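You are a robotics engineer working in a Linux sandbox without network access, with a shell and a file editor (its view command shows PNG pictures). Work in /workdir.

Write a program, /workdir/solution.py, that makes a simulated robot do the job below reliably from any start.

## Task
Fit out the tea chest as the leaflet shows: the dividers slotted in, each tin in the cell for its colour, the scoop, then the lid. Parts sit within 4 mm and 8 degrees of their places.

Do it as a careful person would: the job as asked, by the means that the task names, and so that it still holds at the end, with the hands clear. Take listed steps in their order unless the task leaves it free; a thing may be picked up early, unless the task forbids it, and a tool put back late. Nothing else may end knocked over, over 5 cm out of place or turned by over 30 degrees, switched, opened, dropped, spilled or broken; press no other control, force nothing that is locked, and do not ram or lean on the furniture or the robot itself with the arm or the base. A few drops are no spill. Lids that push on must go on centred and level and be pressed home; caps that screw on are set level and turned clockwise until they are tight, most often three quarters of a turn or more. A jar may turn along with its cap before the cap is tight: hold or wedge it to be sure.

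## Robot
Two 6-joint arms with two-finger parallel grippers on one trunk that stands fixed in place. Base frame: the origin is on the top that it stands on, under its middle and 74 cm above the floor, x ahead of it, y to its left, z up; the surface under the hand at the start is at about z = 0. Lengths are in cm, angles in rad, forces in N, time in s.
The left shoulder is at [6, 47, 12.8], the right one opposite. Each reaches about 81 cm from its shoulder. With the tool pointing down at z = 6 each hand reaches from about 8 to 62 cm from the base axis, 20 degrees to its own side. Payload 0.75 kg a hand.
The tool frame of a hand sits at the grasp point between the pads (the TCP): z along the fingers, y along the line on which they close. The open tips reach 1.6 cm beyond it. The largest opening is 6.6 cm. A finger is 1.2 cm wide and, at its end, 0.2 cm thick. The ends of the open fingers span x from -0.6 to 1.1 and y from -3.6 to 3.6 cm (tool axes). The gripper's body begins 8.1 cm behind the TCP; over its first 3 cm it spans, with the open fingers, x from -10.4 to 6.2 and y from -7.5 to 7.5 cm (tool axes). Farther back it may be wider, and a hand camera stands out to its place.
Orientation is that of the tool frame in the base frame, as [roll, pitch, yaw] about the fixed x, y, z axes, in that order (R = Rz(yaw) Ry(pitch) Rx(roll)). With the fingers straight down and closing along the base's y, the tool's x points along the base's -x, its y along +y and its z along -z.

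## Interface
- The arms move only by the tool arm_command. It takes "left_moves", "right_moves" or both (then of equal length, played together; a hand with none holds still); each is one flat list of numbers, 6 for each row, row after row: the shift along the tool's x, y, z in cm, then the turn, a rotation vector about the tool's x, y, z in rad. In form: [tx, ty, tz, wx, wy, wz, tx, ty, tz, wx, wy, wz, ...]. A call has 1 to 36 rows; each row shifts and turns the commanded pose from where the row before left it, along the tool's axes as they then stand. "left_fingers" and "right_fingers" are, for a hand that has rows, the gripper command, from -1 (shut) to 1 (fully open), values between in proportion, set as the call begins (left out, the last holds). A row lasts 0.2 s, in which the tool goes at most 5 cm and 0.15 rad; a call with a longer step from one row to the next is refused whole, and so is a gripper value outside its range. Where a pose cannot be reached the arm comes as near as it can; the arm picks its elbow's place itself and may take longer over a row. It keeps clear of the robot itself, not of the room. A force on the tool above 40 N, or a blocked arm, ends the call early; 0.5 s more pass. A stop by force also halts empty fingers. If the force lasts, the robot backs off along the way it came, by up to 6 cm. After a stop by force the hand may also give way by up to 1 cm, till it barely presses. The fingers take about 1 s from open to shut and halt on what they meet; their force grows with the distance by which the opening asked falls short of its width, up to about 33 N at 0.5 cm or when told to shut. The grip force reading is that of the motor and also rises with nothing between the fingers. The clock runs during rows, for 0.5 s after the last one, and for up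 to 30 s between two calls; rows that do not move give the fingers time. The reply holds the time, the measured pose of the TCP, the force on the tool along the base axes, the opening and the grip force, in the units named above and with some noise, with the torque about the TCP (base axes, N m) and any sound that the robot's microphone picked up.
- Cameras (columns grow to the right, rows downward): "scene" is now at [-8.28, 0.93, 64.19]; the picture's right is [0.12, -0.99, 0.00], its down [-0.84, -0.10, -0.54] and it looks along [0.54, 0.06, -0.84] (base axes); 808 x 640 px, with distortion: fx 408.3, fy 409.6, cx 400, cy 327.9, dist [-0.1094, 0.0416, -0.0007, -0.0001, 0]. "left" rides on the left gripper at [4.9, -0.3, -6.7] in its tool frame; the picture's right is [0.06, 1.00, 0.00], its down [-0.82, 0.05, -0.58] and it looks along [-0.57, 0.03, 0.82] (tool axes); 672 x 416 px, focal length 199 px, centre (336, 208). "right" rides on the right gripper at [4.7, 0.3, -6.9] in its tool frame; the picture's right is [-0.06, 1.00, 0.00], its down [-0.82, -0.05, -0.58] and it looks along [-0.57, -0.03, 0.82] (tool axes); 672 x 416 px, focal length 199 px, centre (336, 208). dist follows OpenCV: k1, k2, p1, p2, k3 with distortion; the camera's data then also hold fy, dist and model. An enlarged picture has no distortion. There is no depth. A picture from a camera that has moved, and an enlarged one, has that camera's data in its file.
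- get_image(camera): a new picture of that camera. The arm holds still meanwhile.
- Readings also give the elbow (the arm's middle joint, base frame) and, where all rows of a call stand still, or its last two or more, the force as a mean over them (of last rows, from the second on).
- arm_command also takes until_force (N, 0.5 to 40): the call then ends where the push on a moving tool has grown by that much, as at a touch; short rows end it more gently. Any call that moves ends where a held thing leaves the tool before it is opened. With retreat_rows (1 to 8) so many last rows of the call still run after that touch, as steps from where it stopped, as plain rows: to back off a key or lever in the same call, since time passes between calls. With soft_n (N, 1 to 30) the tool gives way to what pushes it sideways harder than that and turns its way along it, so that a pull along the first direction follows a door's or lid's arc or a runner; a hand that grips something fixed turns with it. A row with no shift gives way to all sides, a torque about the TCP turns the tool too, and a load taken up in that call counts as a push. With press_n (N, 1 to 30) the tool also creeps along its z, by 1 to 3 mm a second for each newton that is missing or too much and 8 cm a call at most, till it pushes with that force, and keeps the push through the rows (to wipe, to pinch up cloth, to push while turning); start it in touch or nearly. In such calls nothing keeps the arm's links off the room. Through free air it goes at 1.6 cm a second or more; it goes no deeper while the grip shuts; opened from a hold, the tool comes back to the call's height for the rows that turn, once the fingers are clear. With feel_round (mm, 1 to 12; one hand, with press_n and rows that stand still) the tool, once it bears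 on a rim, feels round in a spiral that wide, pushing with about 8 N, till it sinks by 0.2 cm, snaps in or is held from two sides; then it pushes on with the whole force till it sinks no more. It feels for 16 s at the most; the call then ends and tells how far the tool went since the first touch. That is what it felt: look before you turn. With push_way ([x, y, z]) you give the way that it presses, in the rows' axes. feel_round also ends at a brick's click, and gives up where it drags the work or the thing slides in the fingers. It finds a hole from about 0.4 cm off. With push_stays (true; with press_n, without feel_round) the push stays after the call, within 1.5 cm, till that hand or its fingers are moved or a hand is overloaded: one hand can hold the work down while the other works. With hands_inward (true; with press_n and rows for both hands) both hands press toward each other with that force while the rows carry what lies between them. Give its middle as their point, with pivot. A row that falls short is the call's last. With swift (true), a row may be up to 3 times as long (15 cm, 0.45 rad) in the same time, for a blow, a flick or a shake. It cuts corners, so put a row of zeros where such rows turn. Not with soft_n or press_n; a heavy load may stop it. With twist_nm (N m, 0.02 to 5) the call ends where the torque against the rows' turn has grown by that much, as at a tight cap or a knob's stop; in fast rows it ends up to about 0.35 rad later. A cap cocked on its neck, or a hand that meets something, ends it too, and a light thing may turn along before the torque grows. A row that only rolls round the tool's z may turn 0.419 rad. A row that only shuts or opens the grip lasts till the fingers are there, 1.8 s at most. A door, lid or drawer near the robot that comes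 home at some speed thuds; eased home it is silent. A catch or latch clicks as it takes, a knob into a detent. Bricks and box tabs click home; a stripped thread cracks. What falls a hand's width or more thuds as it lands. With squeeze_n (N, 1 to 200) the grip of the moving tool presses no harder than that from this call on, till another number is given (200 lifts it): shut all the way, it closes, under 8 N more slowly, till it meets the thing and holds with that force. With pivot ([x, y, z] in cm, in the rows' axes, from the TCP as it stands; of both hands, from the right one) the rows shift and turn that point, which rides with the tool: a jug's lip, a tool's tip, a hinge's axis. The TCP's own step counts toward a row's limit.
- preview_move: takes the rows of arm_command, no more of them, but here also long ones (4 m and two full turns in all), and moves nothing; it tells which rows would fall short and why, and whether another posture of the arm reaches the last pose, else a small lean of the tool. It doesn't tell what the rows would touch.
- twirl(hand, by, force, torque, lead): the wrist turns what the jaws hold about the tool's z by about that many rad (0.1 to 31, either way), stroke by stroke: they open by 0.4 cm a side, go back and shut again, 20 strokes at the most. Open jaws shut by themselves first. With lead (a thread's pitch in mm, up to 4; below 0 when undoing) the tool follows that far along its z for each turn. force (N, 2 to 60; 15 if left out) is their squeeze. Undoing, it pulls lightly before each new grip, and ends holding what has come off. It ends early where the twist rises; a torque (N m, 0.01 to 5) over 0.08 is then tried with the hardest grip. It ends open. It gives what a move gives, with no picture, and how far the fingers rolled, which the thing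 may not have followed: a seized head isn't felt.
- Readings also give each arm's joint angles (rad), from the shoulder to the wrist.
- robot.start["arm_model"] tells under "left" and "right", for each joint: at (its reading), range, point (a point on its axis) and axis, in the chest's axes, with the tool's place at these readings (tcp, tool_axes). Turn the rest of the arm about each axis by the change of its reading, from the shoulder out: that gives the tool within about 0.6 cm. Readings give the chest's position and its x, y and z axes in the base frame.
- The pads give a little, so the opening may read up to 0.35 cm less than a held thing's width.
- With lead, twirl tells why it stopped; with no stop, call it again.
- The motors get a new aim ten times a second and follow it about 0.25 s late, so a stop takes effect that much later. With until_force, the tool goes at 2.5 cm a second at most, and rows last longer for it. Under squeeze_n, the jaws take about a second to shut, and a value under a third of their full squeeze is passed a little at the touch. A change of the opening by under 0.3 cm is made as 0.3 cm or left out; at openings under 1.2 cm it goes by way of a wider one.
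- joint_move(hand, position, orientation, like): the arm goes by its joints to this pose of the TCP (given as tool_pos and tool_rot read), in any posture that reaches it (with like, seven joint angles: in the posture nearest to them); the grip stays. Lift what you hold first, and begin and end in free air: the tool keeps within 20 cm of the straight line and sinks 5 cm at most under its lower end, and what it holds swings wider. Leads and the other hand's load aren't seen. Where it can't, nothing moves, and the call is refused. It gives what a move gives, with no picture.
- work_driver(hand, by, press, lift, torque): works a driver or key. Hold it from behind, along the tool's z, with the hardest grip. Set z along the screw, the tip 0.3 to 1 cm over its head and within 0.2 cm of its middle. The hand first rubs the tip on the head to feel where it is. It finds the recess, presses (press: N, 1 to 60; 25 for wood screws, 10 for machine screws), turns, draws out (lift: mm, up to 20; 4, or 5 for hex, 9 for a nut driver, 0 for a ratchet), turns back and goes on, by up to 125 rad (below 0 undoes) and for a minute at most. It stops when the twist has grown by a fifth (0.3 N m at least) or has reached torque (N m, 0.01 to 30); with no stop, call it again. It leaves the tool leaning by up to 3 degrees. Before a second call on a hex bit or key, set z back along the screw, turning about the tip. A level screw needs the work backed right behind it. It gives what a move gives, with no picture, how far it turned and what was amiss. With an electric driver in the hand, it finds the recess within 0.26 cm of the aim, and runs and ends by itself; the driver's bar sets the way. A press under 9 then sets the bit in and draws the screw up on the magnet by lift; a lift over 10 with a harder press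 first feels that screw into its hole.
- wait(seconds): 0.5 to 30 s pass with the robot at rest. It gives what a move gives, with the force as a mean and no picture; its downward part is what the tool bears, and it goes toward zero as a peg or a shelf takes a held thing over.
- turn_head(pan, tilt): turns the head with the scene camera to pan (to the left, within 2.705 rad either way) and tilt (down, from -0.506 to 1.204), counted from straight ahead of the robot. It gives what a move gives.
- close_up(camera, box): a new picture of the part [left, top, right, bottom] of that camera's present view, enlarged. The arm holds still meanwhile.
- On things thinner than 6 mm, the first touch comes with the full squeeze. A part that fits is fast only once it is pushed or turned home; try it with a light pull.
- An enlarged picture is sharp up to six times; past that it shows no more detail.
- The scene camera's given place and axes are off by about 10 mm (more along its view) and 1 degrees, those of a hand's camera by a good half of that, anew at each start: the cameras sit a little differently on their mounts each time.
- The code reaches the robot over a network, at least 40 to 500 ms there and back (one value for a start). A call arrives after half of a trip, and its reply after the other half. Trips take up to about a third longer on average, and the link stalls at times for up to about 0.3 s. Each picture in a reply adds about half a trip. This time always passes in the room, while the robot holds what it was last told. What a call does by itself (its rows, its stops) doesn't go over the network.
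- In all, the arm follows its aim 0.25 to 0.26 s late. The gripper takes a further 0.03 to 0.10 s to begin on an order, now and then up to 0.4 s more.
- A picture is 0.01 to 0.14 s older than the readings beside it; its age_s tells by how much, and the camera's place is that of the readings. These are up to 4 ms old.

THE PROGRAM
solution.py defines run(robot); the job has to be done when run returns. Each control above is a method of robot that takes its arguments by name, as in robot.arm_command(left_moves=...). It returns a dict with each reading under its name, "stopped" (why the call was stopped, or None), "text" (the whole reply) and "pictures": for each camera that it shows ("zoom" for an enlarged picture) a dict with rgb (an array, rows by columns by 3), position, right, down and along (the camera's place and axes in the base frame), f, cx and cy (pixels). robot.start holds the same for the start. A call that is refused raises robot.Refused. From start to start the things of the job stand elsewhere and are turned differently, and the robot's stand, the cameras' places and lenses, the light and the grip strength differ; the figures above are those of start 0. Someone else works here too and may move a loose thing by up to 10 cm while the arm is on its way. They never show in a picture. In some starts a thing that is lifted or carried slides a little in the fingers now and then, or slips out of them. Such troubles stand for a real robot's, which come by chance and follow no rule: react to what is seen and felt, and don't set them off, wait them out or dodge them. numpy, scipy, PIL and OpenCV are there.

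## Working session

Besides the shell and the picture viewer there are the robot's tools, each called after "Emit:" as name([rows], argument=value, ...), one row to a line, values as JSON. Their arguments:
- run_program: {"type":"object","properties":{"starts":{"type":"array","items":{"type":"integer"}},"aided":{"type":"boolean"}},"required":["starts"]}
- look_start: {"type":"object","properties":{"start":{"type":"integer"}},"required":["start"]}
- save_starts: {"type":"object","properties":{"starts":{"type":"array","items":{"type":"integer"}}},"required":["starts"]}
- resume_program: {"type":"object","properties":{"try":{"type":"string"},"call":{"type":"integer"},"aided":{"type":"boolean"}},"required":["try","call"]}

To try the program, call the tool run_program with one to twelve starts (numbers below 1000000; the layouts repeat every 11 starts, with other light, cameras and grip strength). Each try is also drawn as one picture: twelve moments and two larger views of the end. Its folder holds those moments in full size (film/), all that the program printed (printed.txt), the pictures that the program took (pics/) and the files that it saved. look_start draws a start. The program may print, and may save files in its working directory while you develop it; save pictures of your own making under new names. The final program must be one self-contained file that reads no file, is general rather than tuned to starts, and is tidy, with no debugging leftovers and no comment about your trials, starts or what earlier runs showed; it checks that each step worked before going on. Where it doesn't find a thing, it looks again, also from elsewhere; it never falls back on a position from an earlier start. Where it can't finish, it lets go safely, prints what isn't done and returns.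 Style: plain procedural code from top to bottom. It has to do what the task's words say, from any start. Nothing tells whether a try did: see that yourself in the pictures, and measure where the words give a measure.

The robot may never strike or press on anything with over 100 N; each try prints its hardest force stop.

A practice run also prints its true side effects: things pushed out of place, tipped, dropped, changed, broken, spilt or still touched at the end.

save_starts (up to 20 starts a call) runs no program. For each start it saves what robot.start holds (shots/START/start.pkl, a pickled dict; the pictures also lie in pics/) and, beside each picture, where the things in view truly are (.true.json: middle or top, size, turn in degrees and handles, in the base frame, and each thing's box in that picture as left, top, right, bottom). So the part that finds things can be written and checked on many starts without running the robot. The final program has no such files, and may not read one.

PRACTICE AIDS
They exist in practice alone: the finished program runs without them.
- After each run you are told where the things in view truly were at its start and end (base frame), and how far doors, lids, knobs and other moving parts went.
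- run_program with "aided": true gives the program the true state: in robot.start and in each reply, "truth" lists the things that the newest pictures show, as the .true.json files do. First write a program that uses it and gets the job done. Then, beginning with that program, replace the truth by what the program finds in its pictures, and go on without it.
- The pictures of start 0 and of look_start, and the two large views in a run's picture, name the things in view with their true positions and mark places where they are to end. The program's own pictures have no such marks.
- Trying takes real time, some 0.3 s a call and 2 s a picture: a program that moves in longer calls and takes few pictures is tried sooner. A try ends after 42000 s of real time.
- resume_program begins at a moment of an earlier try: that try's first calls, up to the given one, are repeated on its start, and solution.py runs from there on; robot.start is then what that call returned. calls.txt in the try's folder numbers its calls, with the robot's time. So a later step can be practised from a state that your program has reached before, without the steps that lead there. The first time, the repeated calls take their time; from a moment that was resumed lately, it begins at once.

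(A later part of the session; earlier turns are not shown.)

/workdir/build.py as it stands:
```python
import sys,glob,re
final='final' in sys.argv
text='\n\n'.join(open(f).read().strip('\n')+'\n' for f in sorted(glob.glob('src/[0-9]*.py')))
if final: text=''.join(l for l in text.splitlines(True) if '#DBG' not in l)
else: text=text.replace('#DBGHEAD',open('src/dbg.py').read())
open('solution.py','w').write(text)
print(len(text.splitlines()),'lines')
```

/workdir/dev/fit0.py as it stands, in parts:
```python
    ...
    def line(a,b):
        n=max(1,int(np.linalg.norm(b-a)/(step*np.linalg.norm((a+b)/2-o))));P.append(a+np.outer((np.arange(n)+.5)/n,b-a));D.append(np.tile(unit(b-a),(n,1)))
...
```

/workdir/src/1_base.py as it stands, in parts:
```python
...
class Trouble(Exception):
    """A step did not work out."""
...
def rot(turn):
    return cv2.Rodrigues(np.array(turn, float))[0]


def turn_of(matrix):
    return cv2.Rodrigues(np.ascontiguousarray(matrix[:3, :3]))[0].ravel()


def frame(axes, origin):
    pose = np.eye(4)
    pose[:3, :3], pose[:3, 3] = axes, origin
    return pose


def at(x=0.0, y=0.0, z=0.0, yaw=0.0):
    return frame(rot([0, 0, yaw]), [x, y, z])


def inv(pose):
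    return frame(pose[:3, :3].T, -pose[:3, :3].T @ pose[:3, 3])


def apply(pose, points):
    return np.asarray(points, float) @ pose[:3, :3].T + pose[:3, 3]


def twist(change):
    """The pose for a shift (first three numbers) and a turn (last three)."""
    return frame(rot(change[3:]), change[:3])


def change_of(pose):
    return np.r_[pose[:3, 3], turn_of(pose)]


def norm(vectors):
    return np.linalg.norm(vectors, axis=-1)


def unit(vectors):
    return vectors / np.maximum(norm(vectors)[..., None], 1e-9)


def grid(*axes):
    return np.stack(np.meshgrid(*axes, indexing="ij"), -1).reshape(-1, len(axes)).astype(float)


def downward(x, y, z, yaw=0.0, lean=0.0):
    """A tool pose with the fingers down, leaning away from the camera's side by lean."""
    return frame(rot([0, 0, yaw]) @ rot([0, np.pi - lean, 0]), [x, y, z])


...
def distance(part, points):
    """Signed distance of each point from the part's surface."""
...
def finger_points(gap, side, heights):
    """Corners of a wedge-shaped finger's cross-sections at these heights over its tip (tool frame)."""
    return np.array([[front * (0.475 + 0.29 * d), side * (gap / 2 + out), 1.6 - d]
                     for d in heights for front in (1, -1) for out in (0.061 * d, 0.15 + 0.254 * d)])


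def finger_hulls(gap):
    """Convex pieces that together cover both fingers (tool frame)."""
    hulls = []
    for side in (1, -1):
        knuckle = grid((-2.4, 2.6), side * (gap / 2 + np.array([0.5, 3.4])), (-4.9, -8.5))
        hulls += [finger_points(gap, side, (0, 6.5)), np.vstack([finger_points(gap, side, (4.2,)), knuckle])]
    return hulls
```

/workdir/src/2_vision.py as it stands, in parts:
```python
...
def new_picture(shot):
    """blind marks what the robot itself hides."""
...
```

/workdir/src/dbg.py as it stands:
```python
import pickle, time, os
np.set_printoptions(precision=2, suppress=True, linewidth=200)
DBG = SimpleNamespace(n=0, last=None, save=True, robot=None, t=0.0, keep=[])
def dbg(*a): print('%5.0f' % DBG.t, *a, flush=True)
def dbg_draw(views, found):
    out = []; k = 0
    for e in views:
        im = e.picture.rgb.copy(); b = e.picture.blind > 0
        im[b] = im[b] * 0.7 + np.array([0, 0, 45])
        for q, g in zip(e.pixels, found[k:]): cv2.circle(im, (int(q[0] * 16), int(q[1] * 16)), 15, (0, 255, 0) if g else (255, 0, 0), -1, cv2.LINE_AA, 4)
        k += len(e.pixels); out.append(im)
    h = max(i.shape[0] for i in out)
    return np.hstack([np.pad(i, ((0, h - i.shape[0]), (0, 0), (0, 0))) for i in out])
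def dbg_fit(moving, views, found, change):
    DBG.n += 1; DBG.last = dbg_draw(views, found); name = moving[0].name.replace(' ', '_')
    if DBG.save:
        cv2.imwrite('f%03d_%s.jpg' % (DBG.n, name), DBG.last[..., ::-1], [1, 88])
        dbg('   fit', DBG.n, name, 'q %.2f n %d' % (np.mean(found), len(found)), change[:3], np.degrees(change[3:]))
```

View /workdir/pics/a.png

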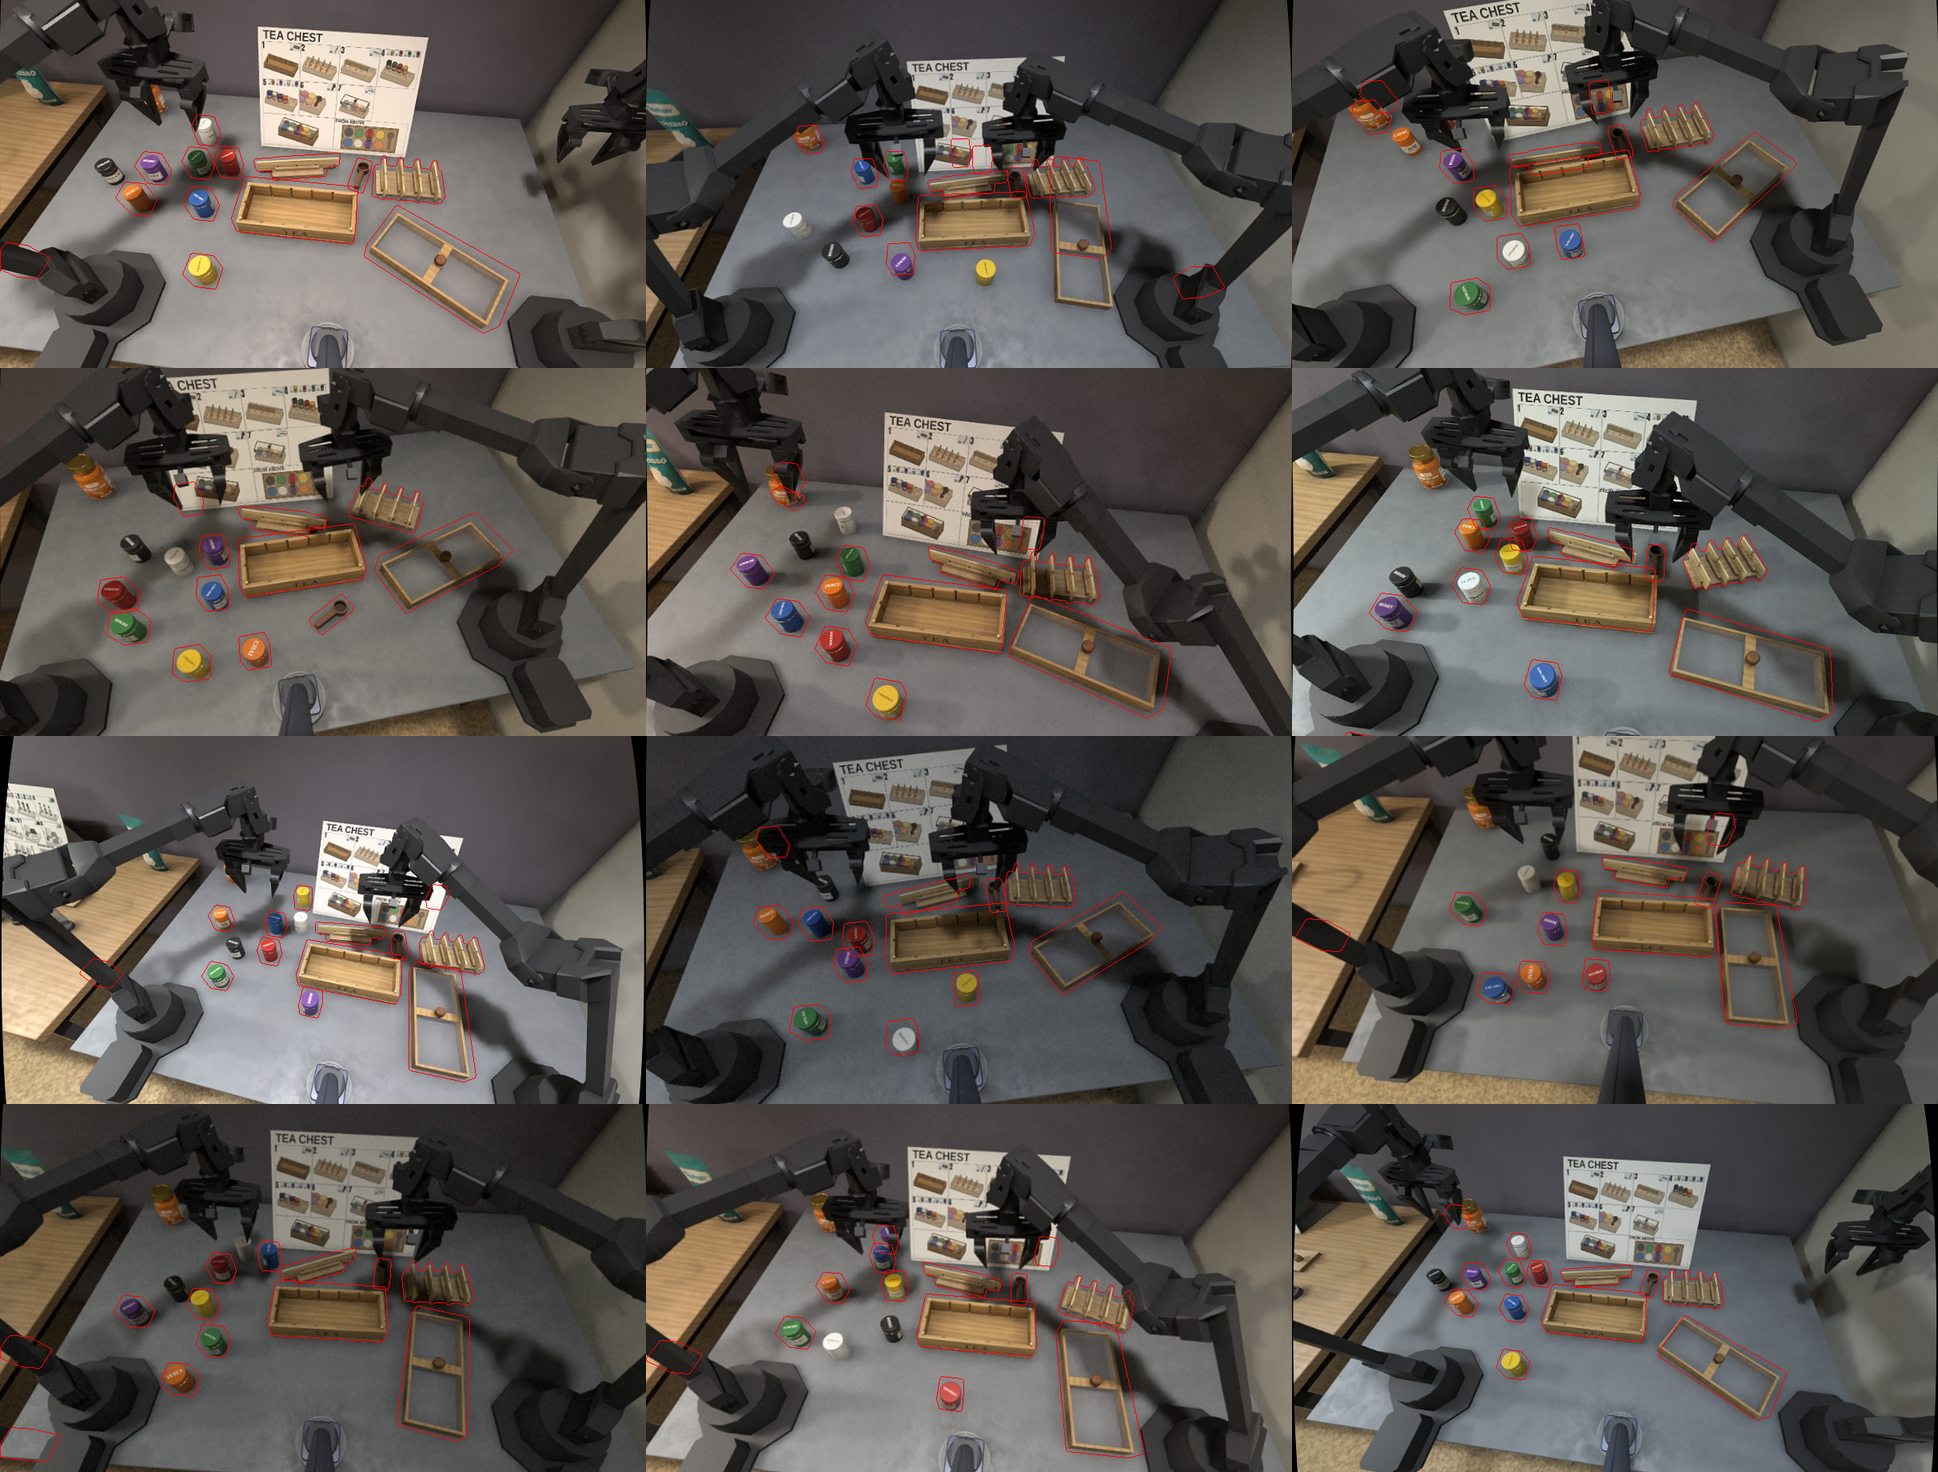

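```bash
cd /workdir && cat > src/4_arm.py <<'E'
# ---------------------------------------------------------------- the arms

JOINTS = [0, 1, 3, 4, 5, 6]
FRICTION = np.array([0.004, 0.009, 0.007, 0.002, 0.003, 0.006])  # how far each joint trails its command
BACK_OFF = np.array([0.018, 0.035, 0.03, 0.02, 0.02, 0.025])  # enough to reverse each joint for certain
OPEN = 6.6
WALL_Y = -60.0  # the wall beside the right arm
SAFE_LEVEL = 8.8  # above everything that stands on the table


def new_arm(robot, name):
    """offset, fix and eye come from calibration; drift is the last correction seen against the chest."""
    model, origin = robot.start["arm_model"][name], np.array(robot.start["chest position"])
    tool = frame(Rotation.from_matrix(np.array(model["tool_axes"]).T).as_matrix(), model["tcp"] + origin)
    arm = SimpleNamespace(robot=robot, name=name, tool=tool, home=np.array(model["at"])[JOINTS],
                          axes=unit(np.array(model["axis"])[JOINTS]), points=np.array(model["point"])[JOINTS] + origin,
                          limits=np.array(model["range"])[JOINTS].T, offset=np.zeros(6), fix=at(0.26, 0, -0.2),
                          drift=np.eye(4), sag=np.zeros(6), way=np.zeros(6), held=None, grip=None, parked=False)
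    arm.q = arm.home
    note(arm, robot.start)
    arm.mount = inv(arm.read) @ new_picture(robot.start["pictures"][name]).pose
    arm.eye = inv(arm.fix) @ arm.mount
    note(arm, robot.joint_move(hand=name, position=robot.start[name + "_tool_pos"],
                               orientation=robot.start[name + "_tool_rot"]), arm.read)
    return arm


def chain(arm, q):
    """The tool's pose, and each joint's axis and place, at these joint angles."""
    moved, axes, points = np.eye(4), [], []
    for axis, point, angle in zip(arm.axes, arm.points, q - arm.home):
        axes.append(moved[:3, :3] @ axis)
        points.append(moved[:3, :3] @ point + moved[:3, 3])
        turn = rot(axis * angle)
        moved = moved @ frame(turn, point - turn @ point)
    return moved @ arm.tool, np.array(axes), np.array(points)


def solve(arm, pose, q=None):
    """Joint angles for a pose of the tool, from q or from an elbow-up posture; None if there are none."""
    wrist = apply(pose @ inv(arm.tool), arm.points[4]) - arm.points[1]
    if norm(wrist) > norm(arm.points[2] - arm.points[1]) + norm(arm.points[4] - arm.points[2]):
        return None
    if q is None:
        q = np.array([np.arctan2(wrist[1], wrist[0]), 0.1, 1.4, 0, 1.6, 0])
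        between = chain(arm, q)[0][:3, :3].T @ pose[:3, :3]
        q[5] = np.arctan2(between[1, 0] - between[0, 1], between[0, 0] + between[1, 1])
    for _ in range(40):
        now, axes, points = chain(arm, q)
        error = np.r_[pose[:3, 3] - now[:3, 3], 20 * turn_of(pose[:3, :3] @ now[:3, :3].T)]
        if norm(error) < 2e-3:
            return q
        slopes = np.hstack([np.cross(axes, now[:3, 3] - points), 20 * axes])
        step = np.linalg.solve(slopes @ slopes.T + 0.01 * np.eye(6), slopes @ error)
        q = q + step * min(1, 0.4 / np.abs(step).max())
    return None


def hand_pose(arm, q=None):
    """Where the fingers truly are at these readings."""
    return arm.drift @ chain(arm, (arm.q if q is None else q) + arm.offset)[0] @ arm.fix


def joints_for(arm, pose, near=None, bend=0.2):
    """The readings that put the fingers at a pose with the elbow bent at least so far, or None."""
    q = solve(arm, inv(arm.drift) @ pose @ inv(arm.fix), near)
    if q is None:
        return None
    q = q - arm.offset
    within = (q > arm.limits[0] + 0.06).all() and (q < arm.limits[1] - 0.06).all()
    return q if within and q[2] > bend and q[4] > 0.3 else None


def need_joints(arm, pose, near=None):
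    q = joints_for(arm, pose, near)
    if q is None:
        raise Trouble("the %s hand cannot reach %s" % (arm.name, pose[:3, 3].round(1)))
    return q


def note(arm, reply, command=None):
    """Takes in a reply's readings. A stop leaves the command at the measured pose."""
    turn = Rotation.from_euler("xyz", reply[arm.name + "_tool_rot"]).as_matrix()
    arm.read, arm.gap = frame(turn, reply[arm.name + "_tool_pos"]), reply[arm.name + "_finger_gap"]
    q = solve(arm, arm.read, np.array(reply[arm.name + "_joint angles"])[JOINTS])
    arm.q = np.array(reply[arm.name + "_joint angles"])[JOINTS] if q is None else q
    arm.command = arm.read if command is None or reply["stopped"] else command
    DBG.t = reply["time_s"]; arm.reply = reply  #DBG


def send(arm, poses, opening=None):
    """Commands the tool through these poses, one row each unless a step is too long."""
    steps, last = [], arm.command
    for pose in poses:
        change = change_of(inv(last) @ pose)
        count = int(max(norm(change[:3]) / 4.5, norm(change[3:]) / 0.14)) + 1
        steps += [last @ twist(change * (i + 1) / count) for i in range(count)]
        last = pose
    for first in range(0, len(steps), 36):
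        part = steps[first:first + 36]
        rows = np.ravel([change_of(inv(a) @ b) for a, b in zip([arm.command] + part, part)])
        order = {arm.name + "_moves": rows.round(7).tolist()}
        if opening is not None and first == 0:
            order[arm.name + "_fingers"] = float(np.clip(2 * opening / OPEN - 1, -1, 1))
        reply = arm.robot.arm_command(**order)
        note(arm, reply, part[-1])
        if reply["stopped"]:
            raise Trouble(reply["stopped"])


def set_fingers(arm, opening):
    send(arm, [arm.command], opening)


def follow(arm, path, opening=None):
    """Runs through joint angles, commanding each joint beyond them by its sag and friction."""
    poses, last = [], arm.q
    for q in [*path, path[-1]]:
        arm.way = np.where(np.abs(q - last) > 3e-4, np.sign(q - last), arm.way)
        poses.append(chain(arm, q + arm.sag + FRICTION * arm.way)[0])
        last = q
    arm.parked = False
    send(arm, poses, opening)


def ramp(start, end, count):
    return list(np.linspace(start, end, count + 1)[1:])


def eased(arm, start, end):
    poses = [chain(arm, q)[0] for q in np.linspace(start, end, 5)]
    changes = np.array([change_of(inv(a) @ b) for a, b in zip(poses, poses[1:])])
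    count = int(max(norm(changes[:, :3]).sum() / 2.6, norm(changes[:, 3:]).sum() / 0.09)) + 2
    return [start + (end - start) * (1 - np.cos(np.pi * (i + 1) / count)) / 2 for i in range(count)]


def slide(arm, goal, step=0.5):
    """Moves the fingers along a straight line."""
    start, path = hand_pose(arm), [arm.q]
    change = change_of(inv(start) @ goal)
    count = int(max(norm(change[:3]) / step, norm(change[3:]) / 0.05)) + 1
    for i in range(count):
        path.append(need_joints(arm, start @ twist(change * (i + 1) / count), path[-1]))
    follow(arm, path[1:])


def settle(arm, goal):
    """Comes down on a pose with every joint turning one known way, and learns by how much it missed."""
    q = need_joints(arm, goal, arm.q)
    rise = 5 * (q - need_joints(arm, at(z=-0.5) @ goal, q))
    rise /= max(1, np.abs(rise).max() / 0.1)
    back = q + np.where(rise < -0.004, -1, 1) * np.maximum(np.abs(rise), BACK_OFF)
    follow(arm, ramp(arm.q, back, 3) + [back] + ramp(back, q, 4))
    arm.sag += np.clip(q - arm.q, -0.03, 0.03)


def arm_hulls(arm):
    """Convex pieces that together cover the arm (base frame)."""
    hand, points = hand_pose(arm), chain(arm, arm.q + arm.offset)[2]
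    cube = grid(*[(-1, 1)] * 3)
    ball = np.vstack([cube * 0.68, np.eye(3), -np.eye(3)])
    pieces = [grid((-3.5, 3.5), (-8, 8), (-8, -12)), grid((-11, 0), (-4, 4), (-8, -18)),
              grid((0, 6.4), (-2, 2), (-5.3, -11))]
    links = [np.vstack([points[1] + 6 * ball, points[2] + 9 * ball]),
             np.vstack([points[2] + 6 * ball, points[4] + 4.5 * ball]),
             np.vstack([points[4] + 5.5 * ball, apply(hand, [0, 0, -12]) + 4.5 * ball]),
             np.vstack([points[1] * [1, 1, 0] + 12 * ball * [1, 1, 0.1], points[1] + 6 * ball])]
    return [apply(hand, piece) for piece in finger_hulls(arm.gap) + pieces] + links


def hand_points(gap):
    """Points on the fingers, and on the rest of the hand (tool frame)."""
    heights = (-0.15, 0.6, 1.4, 2.3, 3.3, 4.4, 5.5, 6.3)
    fingers = np.vstack([finger_points(gap, side, heights) for side in (1, -1)])
    fingers = np.vstack([fingers, np.unique(fingers * [0, 1, 1], axis=0)])
    body = np.vstack([grid((-2.4, 2.4), (-gap / 2 - 3, gap / 2 + 3), (-5.5,)), grid((3.3, 6.3), (-1.5, 1.5), (-5.5,)),
                      grid((-3.5, 3.5), (-7.5, -3, 3, 7.5), (-8.1, -12)), grid((-10.4, -7), (-3.5, 3.5), (-8.1, -13, -18))])
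    return fingers, body


def room_around(world, points, ignore=()):
    """The least distance from the points to the table, the wall and everything that stands there."""
    least = min(points[:, 2].min(), points[:, 1].min() - WALL_Y)
    for part in world.fixtures + world.parts:
        if part.pose is not None and not any(part is other for other in ignore):
            local = apply(inv(part.pose), points)
            near = norm(local - np.clip(local, *part.bounds)) < least
            if near.any():
                least = min(least, distance(part, points[near]).min())
    return least


def room_for(world, arm, q, gap, ignore=()):
    """The room that the fingers have, and the room that the rest of the arm has."""
    hand, (_, axes, points) = hand_pose(arm, q), chain(arm, q + arm.offset)
    corner = points[1] + rot(-0.2 * axes[1]) @ (points[2] - points[1])
    fingers, body = (room_around(world, apply(hand, some), ignore) for some in hand_points(gap))
    forearm = room_around(world, np.linspace(points[2], points[4], 7), ignore) - 4.5
    return fingers, min(body, forearm, corner[1] - 6.5 - WALL_Y)


def carried_points(arm):
    """Points on the fingertips and on what they hold (tool frame)."""
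    points = hand_points(arm.gap)[0][:4]
    if arm.held is not None:
        spread = [np.linspace(low, high, int((high - low) / 3) + 2) for low, high in arm.held.bounds.T]
        points = np.vstack([points, apply(arm.grip, grid(*spread))])
    return points


def raised(arm, q, level):
    """Joint angles above q at which all that the hand carries is over level; drawn in if need be."""
    pose = hand_pose(arm, q)
    rise = max(level - apply(pose, carried_points(arm))[:, 2].min(), 0)
    inward = unit((arm.points[1] - pose[:3, 3]) * [1, 1, 0])
    for pull in (0, 0.5, 1, 2, 3, 5, 8):
        above = joints_for(arm, at(*inward[:2] * pull, rise) @ pose, q, 0.3)
        if above is not None:
            return above
    return q


def travel(world, arm, goal, opening=None):
    """Goes up, across and down to a pose, with the other arm out of the way."""
    for other in world.arms:
        if other is not arm and not other.parked and not world.parking:
            park(world, other)
    arm.drift = np.eye(4)
    end, carried, routes = need_joints(arm, goal), carried_points(arm), []
    for level, swing in [(SAFE_LEVEL + extra, swing) for swing in (0, 1) for extra in (0, 2, 5, 9)]:
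        stops = [raised(arm, arm.q, level), raised(arm, end, level)]
        if swing:
            middle = np.mean(stops, 0)
            stops.insert(1, np.array([middle[0], 0.0, 1.55, 0, 1.6, middle[5]]))
        room = 9.0
        for q in np.vstack([np.linspace(a, b, 11)[1:-1] for a, b in zip(stops, stops[1:])]):
            points = apply(hand_pose(arm, q), carried)
            room = min(room, *room_for(world, arm, q, OPEN, [arm.held]), room_around(world, points, [arm.held]),
                       points[:, 2].min() - SAFE_LEVEL + 2)
        routes.append((room, stops))
        if room > 1.2:
            break
    room, stops = max(routes, key=lambda route: route[0])
    if room < 1.2: dbg('   route room', room)  #DBG
    if room < 0:
        raise Trouble("the %s hand has no free way to %s" % (arm.name, goal[:3, 3].round(1)))
    stops = [arm.q, *stops, end]
    legs = [eased(arm, a, b) for a, b in zip(stops, stops[1:]) if np.abs(b - a).max() > 2e-3]
    follow(arm, sum(legs, []) or [end], opening)


def park(world, arm):
    side = np.sign(arm.points[1][1])
    world.parking = True
    try:
        travel(world, arm, downward(32, 47 * side - 3 * (side < 0) * side, 29))
    finally:
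        world.parking = False
    arm.parked = True
E
python3 - <<'E'
s=open('/workdir/src/4_arm.py').read()
s=s.replace('''    for other in world.arms:
        if other is not arm and not other.parked and not world.parking:
            park(world, other)
    arm.drift''','''    arm.drift''').replace('"""Goes up, across and down to a pose, with the other arm out of the way."""','"""Goes up, across and down to a pose."""')
s=s[:s.index('def park(')]+'''def park(world, arms):
    """Brings arms to their own sides, out of each other's way and the scene camera's."""
    for arm in arms:
        if not arm.parked:
            travel(world, arm, downward(31, 50 if arm.name == "left" else -45, 29))
            arm.parked = True
'''
open('/workdir/src/4_arm.py','w').write(s)
E
cat > src/9_run.py <<'E'
def run(robot):
    arms = [new_arm(robot, name) for name in ("left", "right")]
    world = SimpleNamespace(robot=robot, arms=arms, parts=[], fixtures=[])
    park(world, arms)
    log = {}
    for pan in (0.15,):
        r = robot.turn_head(pan=pan, tilt=1.0)
        full = robot.close_up(camera="scene", box=[0, 0, 808, 640])["pictures"]["zoom"]
        raw = robot.get_image(camera="scene")
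        log[pan] = (full, raw["pictures"]["scene"], raw.get("truth"))
    for a in arms: a.robot = None; a.reply = None; print(a.q, a.read[:3, 3])
    pickle.dump((arms, log), open("log.pkl", "wb"))
E
python3 build.py
```

```text
775 lines
```

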